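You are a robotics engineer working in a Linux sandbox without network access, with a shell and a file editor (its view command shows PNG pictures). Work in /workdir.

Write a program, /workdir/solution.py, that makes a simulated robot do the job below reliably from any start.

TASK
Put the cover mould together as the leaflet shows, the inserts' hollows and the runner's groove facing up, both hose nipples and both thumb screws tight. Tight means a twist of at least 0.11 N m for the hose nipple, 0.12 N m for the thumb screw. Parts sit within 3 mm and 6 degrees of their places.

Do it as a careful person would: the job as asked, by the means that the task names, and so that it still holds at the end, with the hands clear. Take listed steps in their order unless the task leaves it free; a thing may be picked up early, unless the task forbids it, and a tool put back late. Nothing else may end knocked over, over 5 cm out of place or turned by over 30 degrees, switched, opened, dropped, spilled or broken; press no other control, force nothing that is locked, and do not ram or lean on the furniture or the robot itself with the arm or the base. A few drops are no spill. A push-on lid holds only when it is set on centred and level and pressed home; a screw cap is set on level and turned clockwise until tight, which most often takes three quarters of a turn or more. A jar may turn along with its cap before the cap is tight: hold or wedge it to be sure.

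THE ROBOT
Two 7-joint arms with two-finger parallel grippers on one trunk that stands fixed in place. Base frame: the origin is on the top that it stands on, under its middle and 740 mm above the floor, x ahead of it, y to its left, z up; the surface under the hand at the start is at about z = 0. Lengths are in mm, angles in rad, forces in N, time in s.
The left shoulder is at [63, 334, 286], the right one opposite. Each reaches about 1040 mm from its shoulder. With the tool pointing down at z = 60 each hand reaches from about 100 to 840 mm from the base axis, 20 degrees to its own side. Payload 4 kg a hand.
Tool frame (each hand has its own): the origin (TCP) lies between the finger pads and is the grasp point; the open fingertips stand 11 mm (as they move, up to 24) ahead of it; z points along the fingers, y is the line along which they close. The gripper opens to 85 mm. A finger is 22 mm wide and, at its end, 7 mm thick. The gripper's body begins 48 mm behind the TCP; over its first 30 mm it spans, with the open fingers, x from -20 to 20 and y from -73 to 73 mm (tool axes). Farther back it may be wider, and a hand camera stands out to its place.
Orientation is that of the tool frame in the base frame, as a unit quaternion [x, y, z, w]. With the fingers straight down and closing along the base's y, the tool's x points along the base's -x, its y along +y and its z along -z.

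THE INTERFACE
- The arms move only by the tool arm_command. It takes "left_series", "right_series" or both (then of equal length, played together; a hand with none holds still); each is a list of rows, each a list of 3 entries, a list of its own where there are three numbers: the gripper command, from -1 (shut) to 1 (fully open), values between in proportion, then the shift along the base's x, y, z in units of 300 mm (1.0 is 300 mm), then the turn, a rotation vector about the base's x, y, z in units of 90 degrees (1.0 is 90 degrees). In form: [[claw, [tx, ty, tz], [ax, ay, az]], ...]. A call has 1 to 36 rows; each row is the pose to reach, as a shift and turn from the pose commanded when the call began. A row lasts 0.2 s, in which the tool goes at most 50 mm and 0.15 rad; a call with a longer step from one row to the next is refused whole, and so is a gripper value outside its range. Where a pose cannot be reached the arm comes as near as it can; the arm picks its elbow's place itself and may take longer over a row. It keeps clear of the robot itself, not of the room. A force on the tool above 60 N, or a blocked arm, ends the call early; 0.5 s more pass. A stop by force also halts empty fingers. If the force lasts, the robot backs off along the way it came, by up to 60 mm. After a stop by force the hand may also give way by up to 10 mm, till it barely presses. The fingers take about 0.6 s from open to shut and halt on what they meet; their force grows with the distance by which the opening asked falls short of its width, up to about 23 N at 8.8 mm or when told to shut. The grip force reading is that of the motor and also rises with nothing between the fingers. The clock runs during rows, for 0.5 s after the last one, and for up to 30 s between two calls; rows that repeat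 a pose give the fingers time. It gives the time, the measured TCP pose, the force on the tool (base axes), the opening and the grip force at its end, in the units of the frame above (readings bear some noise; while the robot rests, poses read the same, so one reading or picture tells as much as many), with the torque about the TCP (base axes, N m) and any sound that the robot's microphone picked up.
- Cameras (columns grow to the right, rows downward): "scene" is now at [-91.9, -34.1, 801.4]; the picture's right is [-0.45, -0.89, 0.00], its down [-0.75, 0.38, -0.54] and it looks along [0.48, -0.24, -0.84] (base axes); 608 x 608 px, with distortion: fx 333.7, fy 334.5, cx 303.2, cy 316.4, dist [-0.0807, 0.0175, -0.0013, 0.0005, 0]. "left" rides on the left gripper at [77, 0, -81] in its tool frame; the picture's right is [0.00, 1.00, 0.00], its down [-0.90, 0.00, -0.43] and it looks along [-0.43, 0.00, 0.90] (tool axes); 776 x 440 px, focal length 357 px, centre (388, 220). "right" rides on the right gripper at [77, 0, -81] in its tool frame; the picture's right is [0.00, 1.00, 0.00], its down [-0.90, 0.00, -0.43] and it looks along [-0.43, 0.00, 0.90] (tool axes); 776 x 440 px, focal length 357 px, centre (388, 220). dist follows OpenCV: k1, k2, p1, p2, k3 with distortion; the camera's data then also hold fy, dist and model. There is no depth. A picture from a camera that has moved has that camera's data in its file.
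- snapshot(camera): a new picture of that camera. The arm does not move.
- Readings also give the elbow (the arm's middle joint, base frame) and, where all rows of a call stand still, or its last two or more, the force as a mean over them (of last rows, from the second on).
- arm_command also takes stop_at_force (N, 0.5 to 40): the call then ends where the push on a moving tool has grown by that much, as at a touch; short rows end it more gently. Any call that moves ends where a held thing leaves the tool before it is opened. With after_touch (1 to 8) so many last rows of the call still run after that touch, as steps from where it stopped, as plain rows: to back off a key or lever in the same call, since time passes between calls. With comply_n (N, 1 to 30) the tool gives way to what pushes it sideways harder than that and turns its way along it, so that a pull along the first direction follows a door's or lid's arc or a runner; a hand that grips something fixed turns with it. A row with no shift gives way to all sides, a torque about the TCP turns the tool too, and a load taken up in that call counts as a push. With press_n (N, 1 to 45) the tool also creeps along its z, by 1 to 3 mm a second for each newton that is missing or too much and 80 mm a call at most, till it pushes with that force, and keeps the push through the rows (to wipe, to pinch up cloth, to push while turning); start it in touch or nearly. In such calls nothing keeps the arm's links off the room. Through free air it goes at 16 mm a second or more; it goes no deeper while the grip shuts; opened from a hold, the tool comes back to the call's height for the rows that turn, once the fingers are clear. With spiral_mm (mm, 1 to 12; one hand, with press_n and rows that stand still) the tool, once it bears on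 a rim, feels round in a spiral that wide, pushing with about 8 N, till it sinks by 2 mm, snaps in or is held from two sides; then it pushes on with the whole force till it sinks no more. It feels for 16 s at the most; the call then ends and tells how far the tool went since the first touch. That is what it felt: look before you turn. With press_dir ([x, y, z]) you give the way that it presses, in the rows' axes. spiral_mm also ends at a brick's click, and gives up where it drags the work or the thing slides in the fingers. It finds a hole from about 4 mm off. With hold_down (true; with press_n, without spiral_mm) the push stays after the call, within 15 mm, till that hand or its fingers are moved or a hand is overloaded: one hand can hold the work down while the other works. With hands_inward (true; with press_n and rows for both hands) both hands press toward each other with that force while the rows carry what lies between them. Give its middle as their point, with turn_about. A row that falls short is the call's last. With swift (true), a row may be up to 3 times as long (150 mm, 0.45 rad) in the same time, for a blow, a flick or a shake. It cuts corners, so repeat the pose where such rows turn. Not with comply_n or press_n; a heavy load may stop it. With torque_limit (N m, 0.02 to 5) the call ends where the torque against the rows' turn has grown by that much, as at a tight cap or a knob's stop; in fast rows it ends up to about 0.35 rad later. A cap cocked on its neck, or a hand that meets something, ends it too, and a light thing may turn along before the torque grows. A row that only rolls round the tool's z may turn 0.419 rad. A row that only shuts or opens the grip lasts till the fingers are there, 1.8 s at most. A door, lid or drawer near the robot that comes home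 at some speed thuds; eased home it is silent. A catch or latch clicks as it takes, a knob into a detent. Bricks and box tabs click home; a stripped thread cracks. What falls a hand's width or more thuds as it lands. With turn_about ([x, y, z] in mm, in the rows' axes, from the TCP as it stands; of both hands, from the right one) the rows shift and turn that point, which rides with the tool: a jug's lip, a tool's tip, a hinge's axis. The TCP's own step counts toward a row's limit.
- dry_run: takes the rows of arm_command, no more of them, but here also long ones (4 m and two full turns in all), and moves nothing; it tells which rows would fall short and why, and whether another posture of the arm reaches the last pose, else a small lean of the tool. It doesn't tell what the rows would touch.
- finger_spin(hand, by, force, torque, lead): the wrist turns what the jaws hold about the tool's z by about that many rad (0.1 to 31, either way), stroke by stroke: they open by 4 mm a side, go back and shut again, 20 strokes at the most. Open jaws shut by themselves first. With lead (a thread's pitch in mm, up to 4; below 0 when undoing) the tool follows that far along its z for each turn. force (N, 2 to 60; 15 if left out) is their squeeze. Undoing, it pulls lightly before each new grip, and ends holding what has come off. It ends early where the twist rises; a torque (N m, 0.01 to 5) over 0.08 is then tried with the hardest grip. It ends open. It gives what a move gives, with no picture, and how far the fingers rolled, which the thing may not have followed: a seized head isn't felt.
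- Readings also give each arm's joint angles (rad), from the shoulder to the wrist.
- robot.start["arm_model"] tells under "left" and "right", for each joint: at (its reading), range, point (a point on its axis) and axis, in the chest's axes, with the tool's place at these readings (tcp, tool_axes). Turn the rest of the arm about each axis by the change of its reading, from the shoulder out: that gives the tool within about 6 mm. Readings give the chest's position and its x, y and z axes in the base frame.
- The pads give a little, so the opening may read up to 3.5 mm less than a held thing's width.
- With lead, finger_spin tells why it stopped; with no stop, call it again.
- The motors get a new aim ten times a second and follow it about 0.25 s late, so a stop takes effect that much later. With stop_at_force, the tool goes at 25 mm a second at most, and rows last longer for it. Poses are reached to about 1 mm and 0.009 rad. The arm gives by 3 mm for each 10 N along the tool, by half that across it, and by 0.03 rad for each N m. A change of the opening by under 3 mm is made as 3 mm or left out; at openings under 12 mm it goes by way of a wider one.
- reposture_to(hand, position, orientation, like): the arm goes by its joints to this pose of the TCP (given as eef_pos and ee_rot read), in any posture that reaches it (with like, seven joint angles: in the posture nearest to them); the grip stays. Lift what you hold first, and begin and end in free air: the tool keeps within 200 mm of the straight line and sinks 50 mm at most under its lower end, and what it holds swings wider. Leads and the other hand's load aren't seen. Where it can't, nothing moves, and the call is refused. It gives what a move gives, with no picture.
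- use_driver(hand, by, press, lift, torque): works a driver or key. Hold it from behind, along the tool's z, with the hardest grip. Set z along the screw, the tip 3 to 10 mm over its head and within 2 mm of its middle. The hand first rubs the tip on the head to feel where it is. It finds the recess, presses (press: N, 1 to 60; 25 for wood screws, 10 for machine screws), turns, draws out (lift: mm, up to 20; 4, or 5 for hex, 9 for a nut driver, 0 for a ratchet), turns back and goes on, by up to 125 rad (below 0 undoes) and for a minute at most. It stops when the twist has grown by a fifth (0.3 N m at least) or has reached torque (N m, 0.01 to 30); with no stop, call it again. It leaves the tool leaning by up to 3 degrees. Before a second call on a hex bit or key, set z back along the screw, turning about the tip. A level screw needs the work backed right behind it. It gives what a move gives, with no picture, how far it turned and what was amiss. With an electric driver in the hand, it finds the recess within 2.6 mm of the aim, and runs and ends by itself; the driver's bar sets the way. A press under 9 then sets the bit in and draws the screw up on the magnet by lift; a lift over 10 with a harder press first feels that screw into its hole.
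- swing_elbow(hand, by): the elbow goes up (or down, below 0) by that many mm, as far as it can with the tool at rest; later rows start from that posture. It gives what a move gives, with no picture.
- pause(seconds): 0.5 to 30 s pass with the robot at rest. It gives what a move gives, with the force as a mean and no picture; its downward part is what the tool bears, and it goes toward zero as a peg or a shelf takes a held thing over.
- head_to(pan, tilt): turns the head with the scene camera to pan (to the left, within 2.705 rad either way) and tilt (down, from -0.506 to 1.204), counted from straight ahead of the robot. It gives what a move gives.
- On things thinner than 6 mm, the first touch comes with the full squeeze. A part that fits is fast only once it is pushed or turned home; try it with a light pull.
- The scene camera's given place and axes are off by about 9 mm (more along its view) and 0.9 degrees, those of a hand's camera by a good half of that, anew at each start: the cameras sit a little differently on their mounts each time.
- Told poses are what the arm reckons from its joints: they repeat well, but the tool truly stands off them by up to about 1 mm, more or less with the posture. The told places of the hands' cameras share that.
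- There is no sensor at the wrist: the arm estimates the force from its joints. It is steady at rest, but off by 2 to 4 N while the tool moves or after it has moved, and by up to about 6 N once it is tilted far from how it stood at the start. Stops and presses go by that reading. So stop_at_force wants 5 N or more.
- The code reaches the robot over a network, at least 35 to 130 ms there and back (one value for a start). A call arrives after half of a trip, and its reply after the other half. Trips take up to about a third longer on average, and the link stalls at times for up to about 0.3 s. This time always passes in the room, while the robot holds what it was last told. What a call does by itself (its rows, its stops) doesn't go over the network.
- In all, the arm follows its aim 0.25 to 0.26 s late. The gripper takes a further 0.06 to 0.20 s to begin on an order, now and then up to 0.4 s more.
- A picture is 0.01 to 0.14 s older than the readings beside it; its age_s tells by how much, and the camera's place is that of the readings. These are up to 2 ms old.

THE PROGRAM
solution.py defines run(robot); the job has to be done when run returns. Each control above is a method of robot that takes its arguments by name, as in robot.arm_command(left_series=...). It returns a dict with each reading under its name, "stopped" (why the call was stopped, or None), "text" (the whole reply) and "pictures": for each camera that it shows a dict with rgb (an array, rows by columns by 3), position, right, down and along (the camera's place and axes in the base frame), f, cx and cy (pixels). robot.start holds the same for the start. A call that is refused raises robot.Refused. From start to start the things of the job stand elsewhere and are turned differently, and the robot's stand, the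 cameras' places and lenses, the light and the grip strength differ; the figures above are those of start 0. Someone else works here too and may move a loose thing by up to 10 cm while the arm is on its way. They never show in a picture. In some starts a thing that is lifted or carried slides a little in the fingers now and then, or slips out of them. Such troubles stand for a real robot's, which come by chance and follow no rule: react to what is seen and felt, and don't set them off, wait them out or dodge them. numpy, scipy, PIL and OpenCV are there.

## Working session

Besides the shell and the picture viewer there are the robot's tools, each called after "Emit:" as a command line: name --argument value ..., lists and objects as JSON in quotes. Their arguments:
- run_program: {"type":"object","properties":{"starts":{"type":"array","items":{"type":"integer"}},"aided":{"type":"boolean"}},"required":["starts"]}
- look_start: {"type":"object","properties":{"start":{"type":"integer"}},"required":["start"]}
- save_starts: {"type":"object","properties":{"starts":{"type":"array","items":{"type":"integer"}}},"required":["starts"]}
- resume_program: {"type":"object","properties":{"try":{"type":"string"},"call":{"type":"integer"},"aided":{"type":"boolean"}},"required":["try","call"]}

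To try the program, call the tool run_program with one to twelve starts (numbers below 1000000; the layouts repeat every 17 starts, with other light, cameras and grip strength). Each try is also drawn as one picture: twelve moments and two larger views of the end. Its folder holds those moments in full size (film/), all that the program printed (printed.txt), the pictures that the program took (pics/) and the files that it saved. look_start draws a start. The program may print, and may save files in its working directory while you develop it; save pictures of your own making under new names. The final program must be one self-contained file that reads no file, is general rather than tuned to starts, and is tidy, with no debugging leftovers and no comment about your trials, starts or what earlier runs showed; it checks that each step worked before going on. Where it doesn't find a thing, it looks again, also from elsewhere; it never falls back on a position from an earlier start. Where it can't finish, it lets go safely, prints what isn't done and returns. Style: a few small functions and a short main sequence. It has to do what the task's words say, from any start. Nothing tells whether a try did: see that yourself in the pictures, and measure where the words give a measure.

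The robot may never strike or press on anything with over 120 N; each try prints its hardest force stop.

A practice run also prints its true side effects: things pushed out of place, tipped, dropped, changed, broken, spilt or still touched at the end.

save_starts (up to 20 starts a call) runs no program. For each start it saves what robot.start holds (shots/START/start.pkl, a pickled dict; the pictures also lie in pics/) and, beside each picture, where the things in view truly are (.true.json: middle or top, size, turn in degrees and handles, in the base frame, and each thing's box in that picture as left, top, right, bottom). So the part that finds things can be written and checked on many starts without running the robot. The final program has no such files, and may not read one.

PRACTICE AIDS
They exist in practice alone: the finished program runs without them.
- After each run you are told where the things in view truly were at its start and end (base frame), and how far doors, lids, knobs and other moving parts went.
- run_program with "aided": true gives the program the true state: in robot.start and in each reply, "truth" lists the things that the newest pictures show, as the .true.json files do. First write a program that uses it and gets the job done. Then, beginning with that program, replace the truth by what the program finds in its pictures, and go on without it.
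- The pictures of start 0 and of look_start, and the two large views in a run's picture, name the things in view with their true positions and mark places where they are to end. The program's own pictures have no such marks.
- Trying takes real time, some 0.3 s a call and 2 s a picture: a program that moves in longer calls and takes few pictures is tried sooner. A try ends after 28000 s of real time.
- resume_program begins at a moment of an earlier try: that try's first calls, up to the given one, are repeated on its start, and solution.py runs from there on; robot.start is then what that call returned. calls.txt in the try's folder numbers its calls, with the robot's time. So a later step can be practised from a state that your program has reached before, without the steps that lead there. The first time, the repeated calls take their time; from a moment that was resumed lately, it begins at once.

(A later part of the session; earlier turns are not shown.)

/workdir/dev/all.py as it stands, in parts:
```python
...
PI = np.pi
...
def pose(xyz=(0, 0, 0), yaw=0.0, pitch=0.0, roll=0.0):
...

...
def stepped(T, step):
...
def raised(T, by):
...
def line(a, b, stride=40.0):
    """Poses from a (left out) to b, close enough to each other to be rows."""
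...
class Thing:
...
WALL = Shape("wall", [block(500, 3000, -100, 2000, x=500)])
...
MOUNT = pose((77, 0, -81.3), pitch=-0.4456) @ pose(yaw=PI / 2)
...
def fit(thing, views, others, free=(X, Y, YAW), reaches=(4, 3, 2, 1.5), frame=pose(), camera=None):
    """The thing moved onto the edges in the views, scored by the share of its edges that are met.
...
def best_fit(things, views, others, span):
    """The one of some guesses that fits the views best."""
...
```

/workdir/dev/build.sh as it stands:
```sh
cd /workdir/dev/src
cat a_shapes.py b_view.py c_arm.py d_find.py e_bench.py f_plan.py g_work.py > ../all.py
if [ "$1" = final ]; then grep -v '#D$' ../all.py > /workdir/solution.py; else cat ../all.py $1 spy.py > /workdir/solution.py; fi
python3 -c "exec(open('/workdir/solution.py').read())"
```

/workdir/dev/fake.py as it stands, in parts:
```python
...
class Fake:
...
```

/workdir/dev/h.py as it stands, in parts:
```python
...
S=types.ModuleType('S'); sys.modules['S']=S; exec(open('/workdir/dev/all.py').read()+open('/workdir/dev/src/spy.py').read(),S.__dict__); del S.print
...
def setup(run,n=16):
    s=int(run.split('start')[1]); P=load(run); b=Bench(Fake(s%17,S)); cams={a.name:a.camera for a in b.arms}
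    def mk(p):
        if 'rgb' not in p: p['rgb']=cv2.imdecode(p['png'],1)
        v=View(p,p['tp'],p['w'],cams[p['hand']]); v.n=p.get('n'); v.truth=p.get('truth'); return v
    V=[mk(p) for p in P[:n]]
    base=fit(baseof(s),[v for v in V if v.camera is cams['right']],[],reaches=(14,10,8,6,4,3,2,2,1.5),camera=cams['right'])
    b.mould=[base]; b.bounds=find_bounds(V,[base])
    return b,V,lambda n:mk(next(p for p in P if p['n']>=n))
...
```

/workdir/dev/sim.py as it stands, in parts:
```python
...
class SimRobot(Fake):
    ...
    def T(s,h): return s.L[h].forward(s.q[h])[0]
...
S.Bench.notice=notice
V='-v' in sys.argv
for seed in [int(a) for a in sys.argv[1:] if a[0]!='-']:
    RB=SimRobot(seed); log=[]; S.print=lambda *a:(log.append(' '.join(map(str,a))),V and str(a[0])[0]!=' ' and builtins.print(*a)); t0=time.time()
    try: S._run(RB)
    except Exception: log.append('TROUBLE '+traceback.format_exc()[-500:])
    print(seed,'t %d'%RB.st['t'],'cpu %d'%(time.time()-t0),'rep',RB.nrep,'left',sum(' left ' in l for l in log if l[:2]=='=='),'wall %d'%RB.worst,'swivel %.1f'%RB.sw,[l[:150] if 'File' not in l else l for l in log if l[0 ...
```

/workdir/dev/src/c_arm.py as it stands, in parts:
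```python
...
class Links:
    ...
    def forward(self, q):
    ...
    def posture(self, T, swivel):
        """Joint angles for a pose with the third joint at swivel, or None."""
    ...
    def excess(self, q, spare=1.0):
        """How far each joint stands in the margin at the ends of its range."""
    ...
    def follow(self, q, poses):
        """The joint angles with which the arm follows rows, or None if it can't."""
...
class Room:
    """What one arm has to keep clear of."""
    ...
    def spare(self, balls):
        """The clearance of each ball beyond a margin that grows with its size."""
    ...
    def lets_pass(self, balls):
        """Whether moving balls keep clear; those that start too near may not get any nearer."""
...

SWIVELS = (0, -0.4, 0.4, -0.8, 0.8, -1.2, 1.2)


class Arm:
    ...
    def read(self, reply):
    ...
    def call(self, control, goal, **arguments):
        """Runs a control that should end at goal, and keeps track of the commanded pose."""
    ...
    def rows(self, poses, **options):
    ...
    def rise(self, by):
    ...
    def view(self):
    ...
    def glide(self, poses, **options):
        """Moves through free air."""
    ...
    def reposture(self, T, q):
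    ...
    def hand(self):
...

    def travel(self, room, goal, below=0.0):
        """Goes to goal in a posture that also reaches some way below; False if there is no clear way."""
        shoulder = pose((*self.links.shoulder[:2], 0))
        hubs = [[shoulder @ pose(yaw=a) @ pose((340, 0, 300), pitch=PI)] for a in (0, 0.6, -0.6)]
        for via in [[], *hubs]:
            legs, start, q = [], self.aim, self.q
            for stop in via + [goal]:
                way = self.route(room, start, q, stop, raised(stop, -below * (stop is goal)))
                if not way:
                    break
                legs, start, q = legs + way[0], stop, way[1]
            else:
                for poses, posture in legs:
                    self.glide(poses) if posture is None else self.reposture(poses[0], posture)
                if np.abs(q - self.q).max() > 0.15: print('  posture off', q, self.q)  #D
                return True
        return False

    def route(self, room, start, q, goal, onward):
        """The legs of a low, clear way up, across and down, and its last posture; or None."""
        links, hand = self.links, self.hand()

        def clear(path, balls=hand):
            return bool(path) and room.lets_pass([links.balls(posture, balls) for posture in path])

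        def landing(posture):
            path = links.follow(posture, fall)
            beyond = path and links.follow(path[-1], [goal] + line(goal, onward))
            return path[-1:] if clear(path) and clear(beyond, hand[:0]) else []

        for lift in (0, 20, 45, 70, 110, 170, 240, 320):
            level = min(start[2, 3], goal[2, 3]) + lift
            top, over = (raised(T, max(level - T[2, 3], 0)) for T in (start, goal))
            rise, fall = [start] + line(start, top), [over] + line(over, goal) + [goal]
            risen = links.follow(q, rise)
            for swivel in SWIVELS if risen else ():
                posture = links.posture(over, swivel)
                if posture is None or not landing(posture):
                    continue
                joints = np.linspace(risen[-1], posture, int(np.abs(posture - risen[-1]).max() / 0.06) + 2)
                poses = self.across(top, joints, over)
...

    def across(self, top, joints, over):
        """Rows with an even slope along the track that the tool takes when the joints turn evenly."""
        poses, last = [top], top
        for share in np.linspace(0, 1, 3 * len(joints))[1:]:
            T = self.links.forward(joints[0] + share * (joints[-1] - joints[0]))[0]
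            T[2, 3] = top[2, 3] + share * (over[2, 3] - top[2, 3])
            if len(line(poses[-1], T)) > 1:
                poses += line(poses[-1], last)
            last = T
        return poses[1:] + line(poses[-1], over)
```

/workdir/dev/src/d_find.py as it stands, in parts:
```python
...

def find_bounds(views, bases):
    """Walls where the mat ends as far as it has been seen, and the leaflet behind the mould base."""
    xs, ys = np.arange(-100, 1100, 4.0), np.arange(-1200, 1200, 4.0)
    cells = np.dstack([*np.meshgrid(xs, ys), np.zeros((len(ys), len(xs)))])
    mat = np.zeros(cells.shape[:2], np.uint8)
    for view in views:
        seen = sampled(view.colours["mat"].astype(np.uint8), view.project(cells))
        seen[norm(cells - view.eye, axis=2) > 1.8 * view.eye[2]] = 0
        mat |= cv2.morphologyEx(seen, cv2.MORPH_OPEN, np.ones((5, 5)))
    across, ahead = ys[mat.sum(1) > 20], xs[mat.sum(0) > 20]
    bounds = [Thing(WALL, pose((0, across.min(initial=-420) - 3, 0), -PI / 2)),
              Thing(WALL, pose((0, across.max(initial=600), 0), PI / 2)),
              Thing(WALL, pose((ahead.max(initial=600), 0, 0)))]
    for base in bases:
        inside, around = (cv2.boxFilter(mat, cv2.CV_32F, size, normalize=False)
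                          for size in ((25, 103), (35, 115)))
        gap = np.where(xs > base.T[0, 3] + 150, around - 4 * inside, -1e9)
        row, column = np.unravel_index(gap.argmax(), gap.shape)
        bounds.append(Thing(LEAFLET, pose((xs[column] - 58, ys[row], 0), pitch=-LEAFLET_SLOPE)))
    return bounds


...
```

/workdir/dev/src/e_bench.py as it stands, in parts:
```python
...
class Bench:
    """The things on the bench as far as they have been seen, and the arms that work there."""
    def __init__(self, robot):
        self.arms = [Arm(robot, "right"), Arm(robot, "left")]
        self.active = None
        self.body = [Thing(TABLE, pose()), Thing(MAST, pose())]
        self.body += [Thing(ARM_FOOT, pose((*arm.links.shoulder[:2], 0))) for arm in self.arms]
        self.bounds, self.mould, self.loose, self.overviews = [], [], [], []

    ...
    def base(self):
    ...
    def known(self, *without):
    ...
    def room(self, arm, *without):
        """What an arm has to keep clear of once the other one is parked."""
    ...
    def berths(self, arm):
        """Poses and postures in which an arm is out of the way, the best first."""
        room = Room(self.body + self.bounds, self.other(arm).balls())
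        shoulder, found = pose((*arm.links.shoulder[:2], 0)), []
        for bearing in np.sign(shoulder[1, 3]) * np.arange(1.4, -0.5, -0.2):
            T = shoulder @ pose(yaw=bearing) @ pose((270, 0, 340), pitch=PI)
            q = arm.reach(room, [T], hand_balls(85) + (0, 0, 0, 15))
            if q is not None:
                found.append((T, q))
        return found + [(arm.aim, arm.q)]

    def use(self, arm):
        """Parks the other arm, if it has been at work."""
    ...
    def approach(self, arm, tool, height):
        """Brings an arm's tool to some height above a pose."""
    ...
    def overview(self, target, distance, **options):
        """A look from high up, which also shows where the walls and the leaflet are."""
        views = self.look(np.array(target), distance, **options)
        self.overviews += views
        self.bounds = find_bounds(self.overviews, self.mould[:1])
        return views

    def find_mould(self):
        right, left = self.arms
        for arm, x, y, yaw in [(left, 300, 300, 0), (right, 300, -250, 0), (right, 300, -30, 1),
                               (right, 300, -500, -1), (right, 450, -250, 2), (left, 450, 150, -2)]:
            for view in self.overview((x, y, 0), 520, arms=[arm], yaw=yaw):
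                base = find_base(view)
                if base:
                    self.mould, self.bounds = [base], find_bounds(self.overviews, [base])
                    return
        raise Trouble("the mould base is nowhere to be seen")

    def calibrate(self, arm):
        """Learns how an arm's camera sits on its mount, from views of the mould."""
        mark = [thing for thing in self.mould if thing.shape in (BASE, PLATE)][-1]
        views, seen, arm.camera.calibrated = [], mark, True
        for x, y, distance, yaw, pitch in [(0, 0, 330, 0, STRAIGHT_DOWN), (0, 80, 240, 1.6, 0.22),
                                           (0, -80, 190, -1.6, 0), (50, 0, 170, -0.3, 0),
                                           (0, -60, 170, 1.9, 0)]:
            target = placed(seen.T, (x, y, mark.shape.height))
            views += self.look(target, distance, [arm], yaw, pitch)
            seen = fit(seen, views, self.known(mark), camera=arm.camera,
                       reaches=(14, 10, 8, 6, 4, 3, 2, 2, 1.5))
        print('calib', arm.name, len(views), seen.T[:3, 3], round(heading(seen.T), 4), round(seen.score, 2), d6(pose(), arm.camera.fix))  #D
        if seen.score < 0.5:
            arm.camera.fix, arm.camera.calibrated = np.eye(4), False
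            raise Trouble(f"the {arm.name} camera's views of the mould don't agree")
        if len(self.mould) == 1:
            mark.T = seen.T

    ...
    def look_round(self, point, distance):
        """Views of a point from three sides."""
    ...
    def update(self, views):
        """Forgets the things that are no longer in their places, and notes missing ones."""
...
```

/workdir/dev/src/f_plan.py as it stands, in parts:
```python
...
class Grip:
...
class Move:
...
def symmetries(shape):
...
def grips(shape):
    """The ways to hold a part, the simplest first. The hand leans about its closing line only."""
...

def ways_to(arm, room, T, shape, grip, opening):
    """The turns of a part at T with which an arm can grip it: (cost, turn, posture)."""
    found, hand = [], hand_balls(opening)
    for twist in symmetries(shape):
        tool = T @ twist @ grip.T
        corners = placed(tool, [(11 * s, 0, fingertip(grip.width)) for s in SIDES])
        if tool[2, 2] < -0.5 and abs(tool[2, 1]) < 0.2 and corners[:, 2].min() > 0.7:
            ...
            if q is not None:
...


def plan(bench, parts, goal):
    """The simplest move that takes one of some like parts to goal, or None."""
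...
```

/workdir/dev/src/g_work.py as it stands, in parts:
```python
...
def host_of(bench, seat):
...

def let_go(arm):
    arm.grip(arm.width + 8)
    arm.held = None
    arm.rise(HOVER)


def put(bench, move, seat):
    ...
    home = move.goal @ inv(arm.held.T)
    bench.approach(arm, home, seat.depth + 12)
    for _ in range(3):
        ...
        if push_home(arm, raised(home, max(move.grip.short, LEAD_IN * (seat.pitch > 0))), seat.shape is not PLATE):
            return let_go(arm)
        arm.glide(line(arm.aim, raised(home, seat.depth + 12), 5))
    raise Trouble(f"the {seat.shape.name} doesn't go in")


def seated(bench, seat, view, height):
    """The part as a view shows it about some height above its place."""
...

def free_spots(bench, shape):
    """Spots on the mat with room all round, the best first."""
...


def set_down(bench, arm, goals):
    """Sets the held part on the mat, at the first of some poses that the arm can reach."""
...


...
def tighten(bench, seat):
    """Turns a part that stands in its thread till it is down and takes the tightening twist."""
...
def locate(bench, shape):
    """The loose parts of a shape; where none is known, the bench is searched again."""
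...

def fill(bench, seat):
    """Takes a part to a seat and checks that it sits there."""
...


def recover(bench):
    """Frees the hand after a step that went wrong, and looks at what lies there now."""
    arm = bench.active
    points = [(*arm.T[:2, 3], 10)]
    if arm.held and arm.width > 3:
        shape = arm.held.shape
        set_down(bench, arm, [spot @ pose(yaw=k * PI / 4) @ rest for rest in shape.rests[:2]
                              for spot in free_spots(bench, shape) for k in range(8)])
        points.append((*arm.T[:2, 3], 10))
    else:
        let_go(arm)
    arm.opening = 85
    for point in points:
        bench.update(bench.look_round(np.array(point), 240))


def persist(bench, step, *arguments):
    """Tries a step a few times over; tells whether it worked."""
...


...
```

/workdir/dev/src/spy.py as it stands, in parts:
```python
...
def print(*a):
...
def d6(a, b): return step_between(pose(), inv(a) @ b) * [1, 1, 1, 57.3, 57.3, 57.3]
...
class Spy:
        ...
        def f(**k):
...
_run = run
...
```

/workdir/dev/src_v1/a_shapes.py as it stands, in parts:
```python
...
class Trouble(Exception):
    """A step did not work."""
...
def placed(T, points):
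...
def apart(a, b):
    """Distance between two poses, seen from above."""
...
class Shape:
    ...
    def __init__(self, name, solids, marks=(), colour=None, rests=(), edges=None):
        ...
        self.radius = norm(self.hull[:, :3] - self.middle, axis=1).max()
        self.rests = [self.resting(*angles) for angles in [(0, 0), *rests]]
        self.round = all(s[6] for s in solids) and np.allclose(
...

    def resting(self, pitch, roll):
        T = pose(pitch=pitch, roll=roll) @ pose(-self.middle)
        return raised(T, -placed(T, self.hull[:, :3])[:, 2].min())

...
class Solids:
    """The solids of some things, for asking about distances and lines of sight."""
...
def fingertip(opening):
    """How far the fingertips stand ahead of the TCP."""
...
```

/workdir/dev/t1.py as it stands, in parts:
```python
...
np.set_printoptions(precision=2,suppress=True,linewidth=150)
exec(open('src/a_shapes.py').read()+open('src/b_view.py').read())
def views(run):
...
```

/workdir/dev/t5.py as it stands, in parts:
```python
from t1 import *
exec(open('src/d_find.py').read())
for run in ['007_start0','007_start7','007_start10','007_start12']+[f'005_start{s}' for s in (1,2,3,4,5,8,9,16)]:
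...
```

```bash
cd /workdir/dev; python3 - <<'E'
s=open('sim.py').read()
s=s.replace("V='-v' in sys.argv","""V='-v' in sys.argv
import signal
def alarm(*a): raise TimeoutError
signal.signal(signal.SIGALRM,alarm)
_tr=S.Arm.travel
def tr(a,room,goal,*k):
    t=time.time(); q=a.q; ok=_tr(a,room,goal,*k)
    if not ok: S.print('NOWAY',a.name,q,a.T[:3,3],goal[:3,3],'%.1f'%(time.time()-t))
    return ok
S.Arm.travel=tr""").replace("    try: S._run(RB)","    signal.alarm(40 if V else 150)\n    try: S._run(RB)").replace("traceback.format_exc()[-500:]","' '.join(f'{f.name}:{f.lineno}' for f in traceback.extract_tb(sys.exc_info()[2]))+' File '+repr(sys.exc_info()[1])")
open('sim.py','w').write(s)
E
export OMP_NUM_THREADS=1; (python3 -u sim.py 2 -v 2>&1| cut -c1-400 | tail -8 & python3 -u sim.py 0; wait)
```

```text
NOWAY right [-1.92 -0.79 -1.18  1.73 -0.72  1.72 -2.4 ] [ 386.72 -249.64  314.42] [346.8  -66.8  253.83] 3.2
NOWAY right [-1.92 -0.79 -1.18  1.73 -0.72  1.72 -2.4 ] [ 386.72 -249.64  314.42] [314.55 -26.03 262.88] 4.6
NOWAY right [-1.92 -0.79 -1.18  1.73 -0.72  1.72 -2.4 ] [ 386.72 -249.64  314.42] [314.55 -13.97 262.88] 2.8
NOWAY right [-1.92 -0.79 -1.18  1.73 -0.72  1.72 -2.4 ] [ 386.72 -249.64  314.42] [404.8  -63.41 233.99] 2.3
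NOWAY right [-1.92 -0.79 -1.18  1.73 -0.72  1.72 -2.4 ] [ 386.72 -249.64  314.42] [264.55 -20.   260.7 ] 4.6
NOWAY right [-1.92 -0.79 -1.18  1.73 -0.72  1.72 -2.4 ] [ 386.72 -249.64  314.42] [311.14 -31.14 262.88] 3.8
NOWAY right [-1.92 -0.79 -1.18  1.73 -0.72  1.72 -2.4 ] [ 386.72 -249.64  314.42] [ 380.21 -100.21  233.99] 2.9
2 t 5 cpu 40 rep 0 left 0 wall 99 swivel 0.3 ['NOWAY right [-1.92 -0.79 -1.18  1.73 -0.72  1.72 -2.4 ] [ 386.72 -249.64  314.42] [366.19 -20.   253.83] 4.3', 'NOWAY right [-1.92 -0.79 -1.18  1.73 -0.72  1.72 -2.4 ] [ 386.72 -249.64  314.42] [361.15 -45.33 253.83] 5.0', 'NOWAY right [-1.92 -0.79 -1.18  1.73 -0.72  1.72 -2.4 ] [ 386.72 -249.64  314.42] [315.75 -20.   262.88] 4.9']
0 t 1646 cpu 63 rep 54 left 0 wall 6 swivel 1.3 ['NOWAY right [-1.45 -0.37 -0.84  2.06 -0.28  1.33 -2.43] [ 270.13 -370.61  292.69] [ 292.39 -246.85  422.31] 4.1', 'NOWAY right [-1.45 -0.37 -0.84  2.06 -0.28  1.33 -2.43] [ 270.13 -370.61  292.69] [ 294.18 -244.18  422.31] 3.8', 'NOWAY right [ 0.53  0.8  -0.2   1.41  0.21  1.15  0.13] [463.88 -47.18  92.99] [ 281.   -262.22   86.99] 0.4']
```

```bash
cd /workdir/dev; cat > t9.py <<'E'
sys=__import__('sys'); sys.argv=sys.argv[:1]
from sim import *
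import sim
for s in (0,2,3,4,5,6,8,16):
    RB=sim.RB=SimRobot(s); b=Bench(RB); R,L=b.arms; q0=L.q
    b.overview((300,300,0),520,arms=[L],yaw=0)
    T=pose((292,-247,422),pitch=PI+.44); q=R.links.posture(T,0)
    balls=np.array([R.links.balls(x,R.hand()) for x in np.linspace(R.q,q,40)])
    print(s,R.q,R.T[:3,3].round(),'L',q0[:3],'est',b.bounds[0].T[1,3],'true',RB.bounds[0].T[1,3],'ymin start/path',(balls[0,:,1]-balls[0,:,3]).min().round(),(balls[...,1]-balls[...,3]).min().round(),'body',Room(b.body,L.balls()).spare(balls).min(1)[::8].round())
E
python3 t9.py
```

```text
Traceback (most recent call last):
  File "/workdir/dev/t9.py", line 8, in <module>
    balls=np.array([R.links.balls(x,R.hand()) for x in np.linspace(R.q,q,40)])
                                                       ~~~~~~~~~~~^^^^^^^^^^
TypeError: unsupported operand type(s) for -: 'NoneType' and 'float'
```

```bash
cd /workdir/dev; sed -i 's/pose((292,-247,422),pitch=PI+.44)/pose((387,-250,330),pitch=PI+.2)/' t9.py; python3 t9.py
```

```text
Traceback (most recent call last):
  File "/workdir/dev/t9.py", line 8, in <module>
    balls=np.array([R.links.balls(x,R.hand()) for x in np.linspace(R.q,q,40)])
                                                       ~~~~~~~~~~~^^^^^^^^^^
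TypeError: unsupported operand type(s) for -: 'NoneType' and 'float'
```

```bash
cd /workdir/dev; python3 - <<'E'
from h import *
b=Bench(Fake(2,S)); R=b.arms[0]
for y in (0,1,2,3,-1,-2): print(y,R.links.posture(pose((387,-250,330),y,pitch=PI+.2),0))
E
sed -i 's/pose((387,-250,330),pitch=PI+.2)/pose((387,-250,330),1.,pitch=PI+.2)/' t9.py; python3 t9.py
```

```text
0 None
1 [ 0.35  0.18 -0.    1.6   0.12  1.52 -2.51]
2 [ 0.42  0.06 -0.    1.75  0.21  1.34 -1.61]
3 [ 0.32 -0.06 -0.    1.86  0.1   1.16 -0.49]
-1 [ 0.08  0.13 -0.    1.66 -0.18  1.44  2.09]
-2 [ 0.08 -0.01 -0.    1.81 -0.18  1.24  1.11]
0 [-1.45 -0.37 -0.84  2.06 -0.28  1.33 -2.43] [ 270. -371.  293.] L [0.69 0.8  0.07] est -423.0 true -637.0 ymin start/path -447.0 -447.0 body [41. 48. 52. 54. 54.]
2 [-1.92 -0.79 -1.18  1.73 -0.72  1.72 -2.4 ] [ 387. -250.  314.] L [ 0.13  0.38 -0.54] est -423.0 true -437.0 ymin start/path -326.0 -404.0 body [ 21. -32.  41.  51.  54.]
3 [-1.37  0.4   0.3   1.4  -0.12  1.36 -1.47] [  65. -802.  296.] L [0.72 0.84 0.07] est -423.0 true -887.0 ymin start/path -878.0 -878.0 body [41. 44. 46. 48. 50.]
4 [-1.38  0.41  0.28  1.42 -0.12  1.33 -1.48] [  65. -801.  285.] L [0.69 0.81 0.07] est -423.0 true -937.0 ymin start/path -878.0 -878.0 body [40. 43. 46. 48. 50.]
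5 [-0.34 -0.02 -0.04  1.75 -0.    1.41 -2.85] [ 351. -415.  345.] L [ 0.62  0.81 -0.16] est -423.0 true -537.0 ymin start/path -491.0 -491.0 body [54. 54. 54. 53. 52.]
6 [-1.28  0.44  0.43  1.45 -0.19  1.28 -1.42] [  68. -806.  265.] L [0.86 0.66 0.11] est -423.0 true -887.0 ymin start/path -882.0 -882.0 body [37. 41. 44. 47. 50.]
8 [-0.61  0.37  0.16  1.42 -0.06  1.35 -2.37] [ 408. -632.  299.] L [ 0.57  0.75 -0.15] est -423.0 true -737.0 ymin start/path -709.0 -709.0 body [43. 45. 47. 49. 51.]
16 [-1.44 -0.39 -0.76  2.01 -0.27  1.42 -2.38] [ 262. -377.  316.] L [0.82 0.64 0.07] est -423.0 true -537.0 ymin start/path -454.0 -454.0 body [41. 48. 52. 54. 54.]
```

```bash
cd /workdir/dev; python3 - <<'E'
from h import *
for run in ('009_start24','009_start18','009_start19','009_start10'):
    b,V,get=setup(run,16); print([(w.T[:2,3]-b.base.T[:2,3]).round() for w in b.bounds])
    if '24' in run:
        R=b.arms[0]
        for q in ([-0.17,0.56,-1.19,2.18,0.7,0.86,0.15],[-0.24,0.51,-1.29,2.13,0.6,0.94,0.23],[-0.22,0.46,-1.24,2.12,0.52,0.93,0.34],[-0.28,0.35,-1.27,2.06,0.36,1.,0.5]):
            B=R.links.balls(np.array(q),R.hand()); T,P,A=R.links.forward(np.array(q)); print((B[:8,1]-B[:8,3]).round(),P[3],A[3])
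E
python3 - <<'E'
from PIL import Image
import glob
f=sorted(glob.glob('/workdir/runs/009_start24/film/*'));print(len(f)); im=[Image.open(x) for x in f[1:4]]; print(im[0].size)
W=Image.new('RGB',(sum(i.width for i in im),im[0].height)); x=0
for i in im: W.paste(i,(x,0)); x+=i.width
W.thumbnail((1500,700)); W.save('/workdir/view/m.png')
E
```

```text
[array([-300., -416.]), array([-300.,  999.]), array([444.,  19.]), array([246.,  -5.])]
[-404. -412. -426. -444. -330. -279. -233. -189.] [ 273.69 -376.39  645.6 ] [-0.71  0.5   0.49]
[-408. -419. -435. -455. -335. -282. -233. -186.] [ 251.89 -387.43  656.17] [-0.75  0.47  0.47]
[-405. -414. -428. -447. -329. -277. -230. -184.] [ 234.84 -379.21  665.67] [-0.76  0.5   0.42]
[-404. -413. -427. -446. -328. -275. -227. -181.] [ 190.36 -377.94  683.3 ] [-0.78  0.53  0.33]
[array([-300., -419.]), array([-300., 1028.]), array([436.,  20.]), array([238.,  -4.])]
[array([-300., -415.]), array([-300., 1004.]), array([436.,  20.]), array([238.,  -4.])]
[array([-299., -419.]), array([-299., 1008.]), array([433.,  20.]), array([239.,   0.])]
12
(640, 400)
```

View /workdir/view/m.png

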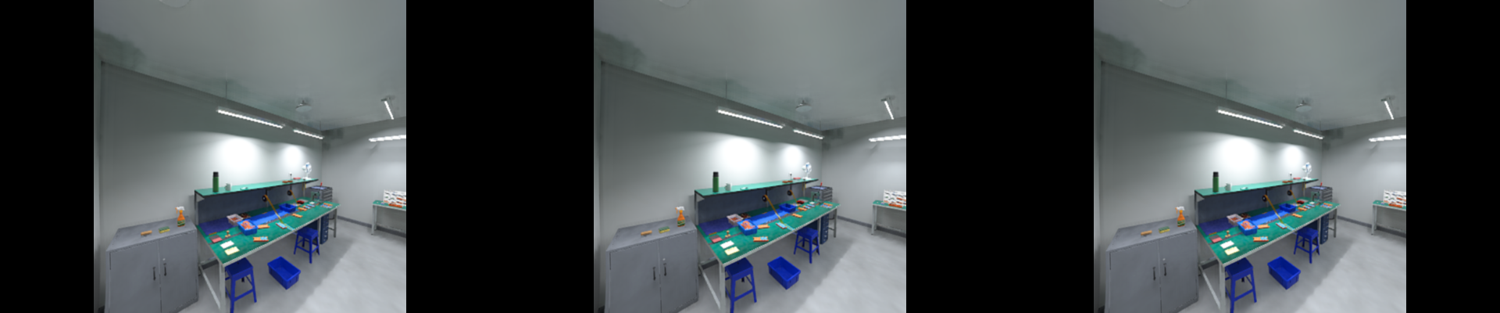

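```bash
cd /workdir/dev; cat > src/x3.py <<'E'

def run(robot):
    bench = Bench(robot); R, L = bench.arms
    def sw(a, by=300):
        q = a.q; T = a.T; t = SPY.t; r = a.call("swing_elbow", a.aim, hand=a.name, by=by); print('swing', q, a.q, d6(T, a.T), SPY.t - t, r['stopped'])
    sw(R); sw(R); sw(L)
    bench.find_mould(); bench.use(R)
    T = bench.base.T @ pose((0, -40, 150), PI + 1.2, PI)
    R.travel(bench.room(R), T); sw(R)
    R.glide(line(R.aim, R.aim @ pose(yaw=2.8))); sw(R)
    R.glide(line(R.aim, R.aim @ pose(yaw=-1.2))); sw(R)
    R.opening = 0
    T = bench.base.T @ pose((-90, -60, 42), PI, PI + .3)
    bench.approach(R, T, 40); R.glide(line(R.aim, T, 10), stop_at_force=8)
    R.rows(line(R.aim, stepped(T, (25, 0, 0)), 3), stop_at_force=20); print(R.T[:3, 3] - T[:3, 3], R.force)
    R.rows(line(R.aim, T, 10)); R.rise(80)
E
sh build.sh x3.py
```

```text
(no output)
```

Emit:
run_program --starts '[19]' --aided true

```text
start 19: the program ran to its end; ended at 64 s after 24 calls; force stops 0; side effects: none; picture: runs/010_start19/film.png
truly, at the start (base frame, mm): runner bar middle [409.0, 328.0, 15.0], turned 117.0 degrees; cavity insert middle [351.0, 211.0, 15.0], turned -170.0 degrees; cavity insert middle [162.0, 161.0, 15.0], turned 133.0 degrees; cavity insert middle [559.0, 279.0, 15.0], turned 113.0 degrees; cavity insert middle [249.0, 324.0, 15.0], turned 19.0 degrees; guide pillar middle [310.0, -213.0, 34.0], turned -90.0 degrees; guide pillar middle [310.0, -263.0, 34.0], turned -90.0 degrees; guide pillar middle [310.0, -313.0, 34.0], turned -90.0 degrees; guide pillar middle [310.0, -363.0, 34.0], turned -90.0 degrees; top plate middle [464.0, -2.0, 10.0], turned -90.0 degrees; guide bush middle [430.0, -257.0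, 9.0], turned 6.0 degrees; guide bush middle [141.0, -65.0, 9.0], turned 39.0 degrees; guide bush middle [64.0, -256.0, 9.0], turned -98.0 degrees; guide bush middle [396.0, -154.0, 9.0], turned 143.0 degrees; sprue bush middle [377.0, -395.0, 15.0], turned -51.0 degrees; locating ring middle [462.0, -345.0, 5.0], turned 146.0 degrees
truly, at the end (base frame, mm): runner bar middle [409.0, 328.0, 15.0], turned 117.0 degrees; cavity insert middle [351.0, 211.0, 15.0], turned -170.0 degrees; cavity insert middle [162.0, 161.0, 15.0], turned 133.0 degrees; cavity insert middle [559.0, 279.0, 15.0], turned 113.0 degrees; cavity insert middle [249.0, 324.0, 15.0], turned 19.0 degrees; guide pillar middle [310.0, -213.0, 34.0], turned -90.0 degrees; guide pillar middle [310.0, -263.0, 34.0], turned -90.0 degrees; guide pillar middle [310.0, -313.0, 34.0], turned -90.0 degrees; guide pillar middle [310.0, -363.0, 34.0], turned -90.0 degrees; top plate middle [464.0, -2.0, 10.0], turned -90.0 degrees; guide bush middle [430.0, -257.0, 9.0], turned 6.0 degrees; guide bush middle [141.0, -65.0, 9.0], turned 39.0 degrees; guide bush middle [64.0, -256.0, 9.0], turned -98.0 degrees; guide bush middle [396.0, -154.0, 9.0], turned 143.0 degrees; sprue bush middle [377.0, -395.0, 15.0], turned -51.0 degrees; locating ring middle [462.0, -345.0, 5.0], turned 146.0 degrees
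Traceback (most recent call last):
  File "solution.py", line 1413, in run
    _run(SPY)
    ~~~~^^^^^
  File "solution.py", line 1361, in run
    bench.find_mould(); bench.use(R)
                        ~~~~~~~~~^^^
  File "solution.py", line 882, in use
    self.calibrate(arm)
    ~~~~~~~~~~~~~~^^^^^
  File "solution.py", line 939, in calibrate
    raise Trouble(f"the {arm.name} camera's views of the mould don't agree")
<run_path>.Trouble: the right camera's views of the mould don't agree

robot time 63.7 calls 24 pictures 6 cpu 3
```

```bash
cd /workdir/runs; cut -c1-220 010_start19/log.txt
```

```text
   #1 swing_elbow {'hand': 'right', 'by': 300} 0.9s ['right hand out of reach, approached as far as the arm can: row 1']
swing [-0.21 0.19 -0.65 1.58 0.12 1.42 2.69] [-0.21 0.19 -0.65 1.58 0.12 1.42 2.69] [ 0.1 -0.1 0 0 0 0 ] 0.9 None
   #2 swing_elbow {'hand': 'right', 'by': 300} 0.8s ['right hand out of reach, approached as far as the arm can: row 1']
swing [-0.21 0.19 -0.65 1.58 0.12 1.42 2.69] [-0.21 0.19 -0.65 1.58 0.12 1.42 2.69] [0 0 0 0 0 0] 0.7999999999999999 None
   #3 swing_elbow {'hand': 'left', 'by': 300} 0.9s ['left hand out of reach, approached as far as the arm can: row 1']
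swing [ 0.4 0.25 -0.39 1.53 0.09 1.38 2.36] [ 0.4 0.25 -0.39 1.53 0.09 1.38 2.36] [-0.1 -0.2 0 0 0 0 ] 0.9000000000000001 None
calib right 5 [282.36 -25.06 0 ] -0.0183 0.22 [ 0.21 -1.14 -0.81 0.68 -0.27 0.96]
Traceback (most recent call last):
  File "solution.py", line 1413, in run
    _run(SPY)
    ~~~~^^^^^
  File "solution.py", line 1361, in run
    bench.find_mould(); bench.use(R)
                        ~~~~~~~~~^^^
  File "solution.py", line 882, in use
    self.calibrate(arm)
    ~~~~~~~~~~~~~~^^^^^
  File "solution.py", line 939, in calibrate
    raise Trouble(f"the {arm.name} camera's views of the mould don't agree")
<run_path>.Trouble: the right camera's views of the mould don't agree

robot time 63.7 calls 24 pictures 6 cpu 3
```

```bash
cd /workdir/dev; python3 - <<'E'
p='src/c_arm.py'; s=open(p).read()
a=s.index('    def travel('); b=s.index('    def across(')
s=s[:a]+'''    def travel(self, room, goal, below=0.0):
        """Goes to goal in a posture that also reaches some way below; False if there is no clear way."""
        legs = Pilot(self.links, self.hand(), room).legs(self.aim, self.q, goal, below)
        for poses, posture in legs:
            if posture is None:
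                self.glide(poses)
            else:
                self.reposture(poses[0], posture)
        return bool(legs)


class Pilot:
    """Finds clear ways for one arm. A leg is rows with None, or one pose with a posture."""

    def __init__(self, links, hand, room):
        self.links, self.hand, self.room = links, hand, room

    def clear(self, path, more=0.0):
        hand = self.hand + (0, 0, 0, more)
        return bool(path) and self.room.lets_pass([self.links.balls(q, hand) for q in path])

    def legs(self, start, q, goal, below):
        """The way to goal, direct or by a halt in free air; empty if there is none."""
        for legs, T, posture in self.halts(start, q):
            onward = self.route(T, posture, goal, below)
            if onward:
                return legs + onward
        return []

    def halts(self, start, q):
        """Legs, pose and posture: where the arm stands, then some places in free air."""
        yield [], start, q
        links, chance = self.links, np.random.default_rng(0)
        rise = line(start, raised(start, max(260 - start[2, 3], 0)))
        risen = links.follow(q, [start] + rise)
        for bearing in (0, 0.6, -0.6) if risen else ():
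            hub = pose((*links.shoulder[:2], 0), bearing) @ pose((340, 0, 300), pitch=PI)
            posture = links.posture(hub, 0)
            for spread in np.linspace(0, 0.6, 25):
                middle = (risen[-1] + posture) / 2 + chance.normal(0, spread, 7)
                path = risen + sweep(risen[-1], middle) + sweep(middle, posture)
                if not links.excess(middle).any() and self.clear(path):
                    legs = [(rise, None), ([links.forward(middle)[0]], middle), ([hub], posture)]
                    yield legs, hub, posture
                    break

    def route(self, start, q, goal, below):
        """The legs of a low way up, across and down with the elbow up; empty if there is none."""
        links = self.links

        def lands(posture):
            path = links.follow(posture, fall)
            beyond = path and links.follow(path[-1], [goal] + line(goal, raised(goal, -below)))
            return self.clear(path) and self.clear(beyond, -60)

        for lift, swivel in sorted(product(LIFTS, SWIVELS), key=lambda way: way[0] + 250 * abs(way[1])):
            level = min(start[2, 3], goal[2, 3]) + lift
            top, over = (raised(T, max(level - T[2, 3], 0)) for T in (start, goal))
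            rise, fall = [start] + line(start, top), [over] + line(over, goal) + [goal]
            posture = links.posture(over, swivel)
            risen = posture is not None and links.follow(q, rise)
            if risen and lands(posture):
                joints = sweep(risen[-1], posture)
                poses = self.across(top, joints, over)
                path = links.follow(risen[-1], poses)
                if path and np.abs(path[-1] - posture).max() < 0.65 and self.clear(risen + path) and lands(path[-1]):
                    return [(rise + [top] + poses + fall, None)]
                if self.clear(risen + joints) and self.clear(joints, 10):
                    return [(rise, None), ([over], posture), (fall, None)]
        return []

'''+s[b:]
s=s.replace('''SWIVELS = (0, -0.4, 0.4, -0.8, 0.8, -1.2, 1.2)
''','''SWIVELS = (0, -0.4, 0.4, -0.8, 0.8)
LIFTS = (0, 20, 45, 70, 110, 170, 240, 320)


def sweep(a, b):
    """The postures between two, with all joints turning evenly."""
    return list(np.linspace(a, b, int(np.abs(b - a).max() / 0.06) + 2))
''')
open(p,'w').write(s)
p='src/e_bench.py'; s=open(p).read()
s=s.replace('''            seen = fit(seen, views, self.known(mark), camera=arm.camera,
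                       reaches=(14, 10, 8, 6, 4, 3, 2, 2, 1.5))''','''            if len(views) == 1:
                turns = [Thing(mark.shape, seen.T @ pose(yaw=a)) for a in np.arange(-3, 4) * 0.015]
                seen = best_fit(turns, views, self.known(mark), 36)
            seen = fit(seen, views, self.known(mark), camera=arm.camera,
                       reaches=(14, 10, 8, 6, 4, 3, 2, 2, 1.5)[4 * (len(views) == 1):])''')
open(p,'w').write(s)
p='src/g_work.py'; s=open(p).read()
s=s.replace("seat.depth + 12","seat.depth + 20")
open(p,'w').write(s)
E
sh build.sh; export OMP_NUM_THREADS=1; (python3 -u sim.py 2 3 5 2>&1| cut -c1-600 & python3 -u sim.py 0 4 16 | cut -c1-600; wait)
```

```text
2 t 5 cpu 2 rep 0 left 0 wall 99 swivel 0.3 ['TROUBLE <module>:77 run:1383 persist:1365 get_ready:1375 use:911 calibrate:962 look:932 tr:70 travel:650 legs:671 halts:687 File TypeError("unsupported operand type(s) for +: \'float\' and \'NoneType\'")']
3 t 6 cpu 2 rep 0 left 0 wall 99 swivel 0.2 ['TROUBLE <module>:77 run:1383 persist:1365 get_ready:1374 find_mould:947 overview:938 look:932 tr:70 travel:650 legs:671 halts:687 File TypeError("unsupported operand type(s) for +: \'float\' and \'NoneType\'")']
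5 t 6 cpu 4 rep 0 left 0 wall 99 swivel 0.0 ['TROUBLE <module>:77 run:1383 persist:1365 get_ready:1374 find_mould:947 overview:938 look:932 tr:70 travel:650 legs:671 halts:687 File TypeError("unsupported operand type(s) for +: \'float\' and \'NoneType\'")']
0 t 6 cpu 4 rep 0 left 0 wall 99 swivel 0.2 ['TROUBLE <module>:77 run:1383 persist:1365 get_ready:1374 find_mould:947 overview:938 look:932 tr:70 travel:650 legs:671 halts:687 File TypeError("unsupported operand type(s) for +: \'float\' and \'NoneType\'")']
4 t 6 cpu 5 rep 0 left 0 wall 99 swivel 0.2 ['TROUBLE <module>:77 run:1383 persist:1365 get_ready:1374 find_mould:947 overview:938 look:932 tr:70 travel:650 legs:671 halts:687 File TypeError("unsupported operand type(s) for +: \'float\' and \'NoneType\'")']
16 t 6 cpu 4 rep 0 left 0 wall 99 swivel 0.3 ['TROUBLE <module>:77 run:1383 persist:1365 get_ready:1374 find_mould:947 overview:938 look:932 tr:70 travel:650 legs:671 halts:687 File TypeError("unsupported operand type(s) for +: \'float\' and \'NoneType\'")']
```

```bash
cd /workdir/dev; python3 - <<'E'
p='src/c_arm.py'; s=open(p).read()
s=s.replace("pose((340, 0, 300), pitch=PI)","pose((340, 0, 300), roll=PI)")
open(p,'w').write(s)
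p='src/e_bench.py'; s=open(p).read()
s=s.replace("pose((270, 0, 340), pitch=PI)","pose((270, 0, 340), roll=PI)")
s=s.replace("find_bounds(self.overviews, self.mould[:1])","find_bounds(self.overviews, self.mould[:1], self.free)").replace("find_bounds(self.overviews, [base])","find_bounds(self.overviews, [base], self.free)")
s=s.replace('''        self.active = None
''','''        self.active = None
        self.free = np.vstack([arm.balls() for arm in self.arms])
''')
open(p,'w').write(s)
p='src/d_find.py'; s=open(p).read()
s=s.replace('''def find_bounds(views, bases):
    """Walls where the mat ends as far as it has been seen, and the leaflet behind the mould base."""''','''def find_bounds(views, bases, free):
    """Walls round the mat that has been seen and some free balls, and the leaflet behind the base."""''')
s=s.replace('''    bounds = [Thing(WALL, pose((0, across.min(initial=-420) - 3, 0), -PI / 2)),
              Thing(WALL, pose((0, across.max(initial=600), 0), PI / 2)),
              Thing(WALL, pose((ahead.max(initial=600), 0, 0)))]''','''    x, y, _, radius = (free + (0, 0, 0, 15)).T
    bounds = [Thing(WALL, pose((0, min(*across, *(y - radius), -420) - 3, 0), -PI / 2)),
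              Thing(WALL, pose((0, max(*across, *(y + radius), 600), 0), PI / 2)),
              Thing(WALL, pose((max(*ahead, *(x + radius), 600), 0, 0)))]''')
open(p,'w').write(s)
s=open('h.py').read().replace("find_bounds(V,[base])","find_bounds(V,[base],b.free)"); open('h.py','w').write(s)
E
sh build.sh; export OMP_NUM_THREADS=1; (python3 -u sim.py 2 3 5 2>&1| cut -c1-500 & python3 -u sim.py 0 4 16 | cut -c1-500; wait)
```

```text
0 t 1110 cpu 23 rep 17 left 0 wall 6 swivel 1.5 []
4 t 1102 cpu 22 rep 14 left 0 wall 17 swivel 1.4 ["TROUBLE the cavity insert can't be taken to its place as it lies [ 266.93 -566.42  105.46] 28.00000000007903 # 0", "TROUBLE the cavity insert can't be taken to its place as it lies [ 271.71 -566.42  155.61] 85.0 # 0", "TROUBLE the cavity insert can't be taken to its place as it lies [ 273.54 -570.84  155.61] 85.0 # 0"]
16 t 1270 cpu 71 rep 30 left 3 wall 8 swivel 1.6 ['NOWAY right [ 0.48  0.01 -0.07  2.22  0.26  1.28 -2.64] [ 223.62 -319.04  233.83] [ -60.  -404.6  227.4] 4.3', 'NOWAY right [ 0.48  0.01 -0.07  2.22  0.26  1.28 -2.64] [ 223.62 -319.04  233.83] [ -31.4  -251.67  203.63] 6.1', 'NOWAY right [ 0.48  0.01 -0.07  2.22  0.26  1.28 -2.64] [ 223.62 -319.04  233.83] [ -73.69 -279.93  203.63] 5.0']
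2 t 12 cpu 150 rep 0 left 0 wall 99 swivel 0.3 ['NOWAY right [-1.92 -0.79 -1.18  1.73 -0.72  1.72 -2.4 ] [ 386.72 -249.64  314.42] [366.19 -20.   253.83] 4.4', 'NOWAY right [-1.92 -0.79 -1.18  1.73 -0.72  1.72 -2.4 ] [ 386.72 -249.64  314.42] [361.15 -45.33 253.83] 4.8', 'NOWAY right [-1.92 -0.79 -1.18  1.73 -0.72  1.72 -2.4 ] [ 386.72 -249.64  314.42] [315.75 -20.   262.88] 4.9']
3 t 1068 cpu 32 rep 18 left 0 wall 8 swivel 1.7 ['NOWAY right [-0.42  0.01  0.54  2.22  0.23  1.3  -2.69] [  91.32 -487.68  233.83] [ -24.32 -202.62  233.83] 4.8', 'NOWAY left [ 1.33  1.15 -0.09  0.57  0.09  1.42 -2.38] [ 205.44 -349.12  103.02] [105.89 595.97 340.  ] 2.0', 'NOWAY left [ 1.33  1.15 -0.09  0.57  0.09  1.42 -2.38] [ 205.44 -349.12  103.02] [157.84 581.55 340.  ] 2.0']
5 t 1145 cpu 21 rep 20 left 10 wall 7 swivel 1.2 ['NOWAY left [1.08 0.68 0.   1.55 0.29 1.08 0.9 ] [348.79 -45.2  125.01] [ 111.   -216.     93.07] 1.1', 'TROUBLE the left arm has no clear way [348.79 -45.2  125.01] 35.58390981742296 # 0', 'NOWAY left [ 0.69  0.57 -0.35  1.65  0.23  0.97  2.02] [344.01 -45.2  155.61] [ 111.   -216.     93.07] 1.3']
```

```bash
cd /workdir/dev; python3 - <<'E'
p='src/f_plan.py'; s=open(p).read()
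a=s.index('def plan(')
s=s[:a]+'''def plan(bench, parts, goals, choice):
    """The simplest move, with a choice of grips, that takes one of the parts to one of the goals."""
    shape, best, least = parts[0].shape, None, np.inf
    rooms = {(arm, part): bench.room(arm, part) for arm in bench.arms for part in parts}
    for grip, ((arm, part), room) in product(choice, rooms.items()):
        fixed = 10 * grip.cost + 3.5 * (arm is not bench.active) + sum(
            1.5 + 3 * np.allclose(grip.T, m.grip.T) for m in bench.failed if m.arm is arm and m.part is part)
        if fixed >= least:
            continue
        for gap in (14, 7):
            opening = min(grip.width + gap, 85)
            takes = ways_to(arm, room, part.T, shape, grip, opening)
            if takes:
                break
        for goal in goals if takes else ():
            puts = ways_to(arm, room, raised(goal, grip.short), shape, grip, grip.width + 8)
            for (a, take, p), (b, put, q) in product(takes, puts):
                eye = goal @ put @ grip.T @ MOUNT
                cost = (fixed + a + b + (gap < 10) + apart(eye, bench.base.T) / 80
                        + 0.3 * np.abs(p - q).max() + 0.15 * np.abs(p - arm.q).max())
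                if cost < least:
                    best, least = Move(arm, part, grip, opening, take, goal @ put), cost
    return best


def free_spots(bench, shape):
    """Spots on the mat with room all round, the best first."""
    things = Solids(bench.known() + bench.body[1:] + bench.bounds)
    grid = np.array(list(product(range(-160, 161, 20), range(-340, 341, 20), [15])))
    spots = placed(bench.base.T, grid)
    room = np.minimum(things.gap(spots) - shape.radius, 50)
    reach = np.min([norm((spots - arm.links.shoulder)[:, :2], axis=1) for arm in bench.arms], axis=0)
    found = []
    for k in np.argsort(0.05 * norm(grid, axis=1) - room - 0.3 * reach.clip(0, 300)):
        T = pose((*spots[k, :2], 0))
        if room[k] > 5 and all(apart(T, other) > 120 for other in found):
            found.append(T)
    return found[:6]


def halts(spot, rest):
    return [spot @ pose(yaw=k * PI / 4) @ rest for k in range(8)]


def detour(bench, part, goal):
    """A move that lays a part elsewhere on the mat, if possible so that it can go on to goal."""
    shape, spots = part.shape, free_spots(bench, part.shape)
    for rest, spot in product(shape.rests[:2], spots):
        goals = halts(spot, rest)
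        while rest[2, :3] @ part.T[2, :3] > -0.5 and (move := plan(bench, [part], goals, grips(shape))):
            if plan(bench, [Thing(shape, move.goal)], [goal], grips(shape)):
                return move
            goals = [T for T in goals if not any(np.allclose(T @ s, move.goal) for s in symmetries(shape))]
    rest = shape.resting(part.T)
    moves = (plan(bench, [part], halts(spot, rest), rough_grips(part)) for spot in spots)
    return next(filter(None, moves), None)
'''
s=s.replace('''def ways_to(''','''def rough_grips(part):
    """Ways to hold a part from above however it lies, only to take it elsewhere on the mat."""
    x, y, _ = min(part.T[:3, :3].T[::-1], key=lambda axis: abs(axis[2]) > 0.9)
    across = np.array(list(product((-7, 0, 7), np.arange(-45, 45, 0.5), (-3, -8))))
    solids, found = Solids([part]), []
    for yaw, lean, shift, z in product((0, PI / 2, PI, -PI / 2), (0, -0.3, 0.3, -0.6, 0.6),
                                       (0, -6, 6, -11, 11, -22, 22), (-5, -2, 2, 7)):
        tips = pose(part.middle + (0, 0, z), np.arctan2(y, x) + yaw) @ pose((shift, 0, 0), pitch=PI + lean)
        inside = across[solids.gap(placed(tips, across)) < 0, 1]
        if len(inside) > 30 and np.ptp(inside) < 78 and (z < 0 or yaw % PI or not part.shape.round):
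            width = np.ptp(inside) + 0.5
            tool = tips @ pose((0, (inside.min() + inside.max()) / 2, -fingertip(width)))
            cost = abs(lean) + abs(shift) / 40 + z / 40 + width / 300
            found.append(Grip(cost, width, inv(part.T) @ tool, 0))
    return sorted(found, key=lambda grip: grip.cost)


def ways_to(''')
open(p,'w').write(s)
p='src/a_shapes.py'; s=open(p).read()
s=s.replace("[self.resting(*angles) for angles in [(0, 0), *rests]]","[self.resting(pose(pitch=a, roll=b)) for a, b in [(0, 0), *rests]]")
s=s.replace('''    def resting(self, pitch, roll):
        T = pose(pitch=pitch, roll=roll) @ pose(-self.middle)
''','''    def resting(self, T):
        """The pose in which it lies on the mat over the origin, turned like T."""
        T = stepped(T, -placed(T, self.middle))
''')
open(p,'w').write(s)
p='src/e_bench.py'; s=open(p).read()
s=s.replace("self.bounds, self.mould, self.loose, self.overviews = [], [], [], []","self.bounds, self.mould, self.loose, self.overviews, self.failed = [], [], [], [], []")
open(p,'w').write(s)
p='src/g_work.py'; s=open(p).read()
a=s.index('def free_spots('); b=s.index('def set_down(')
s=s[:a]+s[b:]
a=s.index('def fill('); b=s.index('def recover(')
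s=s[:a]+'''def fetch(bench, seat):
    """Picks up a part for a seat, first laying it down another way if it can't go there as it lies."""
    goal = host_of(bench, seat).T @ seat.spot
    for _ in range(4):
        parts = locate(bench, seat.shape)
        direct = plan(bench, parts, [goal], grips(seat.shape))
        move = direct or next(filter(None, (detour(bench, part, goal) for part in parts)), None)
        if not move:
            break
        print('==' if direct else '=>', seat.shape.name, move.arm.name, move.part.middle, move.part.T[2, 2].round(1), 'lean %.2f' % np.arccos(-move.grip.T[2, 2]), 'w', move.grip.width, '#', SPY.n)  #D
        bench.failed.append(move)
        take(bench, move)
        if direct:
            return move
        set_down(bench, move.arm, [move.goal])
    raise Trouble(f"the {seat.shape.name} can't be taken to its place as it lies")


def fill(bench, seat):
    """Takes a part to a seat and checks that it sits there."""
    move = fetch(bench, seat)
    put(bench, move, seat)
    part = tighten(bench, seat) if seat.pitch else seated(bench, seat, move.arm.view(), 0)
    bench.mould.append(part)


'''+s[b:]
s=s.replace('''                return let_go(arm)
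    raise Trouble(f"there is no place''','''                let_go(arm)
                return bench.update(bench.look_round(placed(goal, shape.middle), 220))
    raise Trouble(f"there is no place''')
a=s.index('def recover('); b=s.index('def persist(')
s=s[:a]+'''def recover(bench):
    """Frees the hand after a step that went wrong, and looks at what lies there now."""
    arm = bench.active
    point = np.array((*arm.T[:2, 3], 10))
    if arm.held and arm.width > 3:
        spots = free_spots(bench, arm.held.shape)
        set_down(bench, arm, [T for rest in arm.held.shape.rests for spot in spots for T in halts(spot, rest)])
    elif arm.opening == 0:
        arm.held = None
        arm.grip(arm.width + 14)
    bench.update(bench.look_round(point, 240))


'''+s[b:]
open(p,'w').write(s)
E
sh build.sh; cat > t9.py <<'E'
sys=__import__('sys'); sys.argv=sys.argv[:1]
from sim import *
import sim
RB=sim.RB=SimRobot(2); b=Bench(RB); R,L=b.arms; b.find_mould(); b.arms[0].camera.calibrated=True; b.use(R); print(L.q,L.T[:3,3],[w.T[:2,3] for w in b.bounds])
room=b.room(R); T=pose((403,-334,300),roll=PI); q=R.links.posture(T,0); print(q)
sp=room.spare(np.array([R.links.balls(x,R.hand()) for x in np.linspace(R.q,q,12)])); print(sp.min(1),sp.argmin(1))
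E
python3 t9.py
```

```text
[-1.12 -0.1   0.25  1.85  0.03  1.39 -0.03] [105.99 596.07 340.  ] [array([   0., -423.]), array([  0., 952.]), array([732.,   0.]), array([526., -16.])]
[-0.01  0.1  -0.    1.77 -0.    1.26  0.01]
[ 21.37 -16.81 -34.95 -16.05  22.73   8.57  -9.24 -17.91 -15.82  -9.2    5.39   8.8 ] [ 0  3  3  3  3  9  9  9  9 10 10  3]
```

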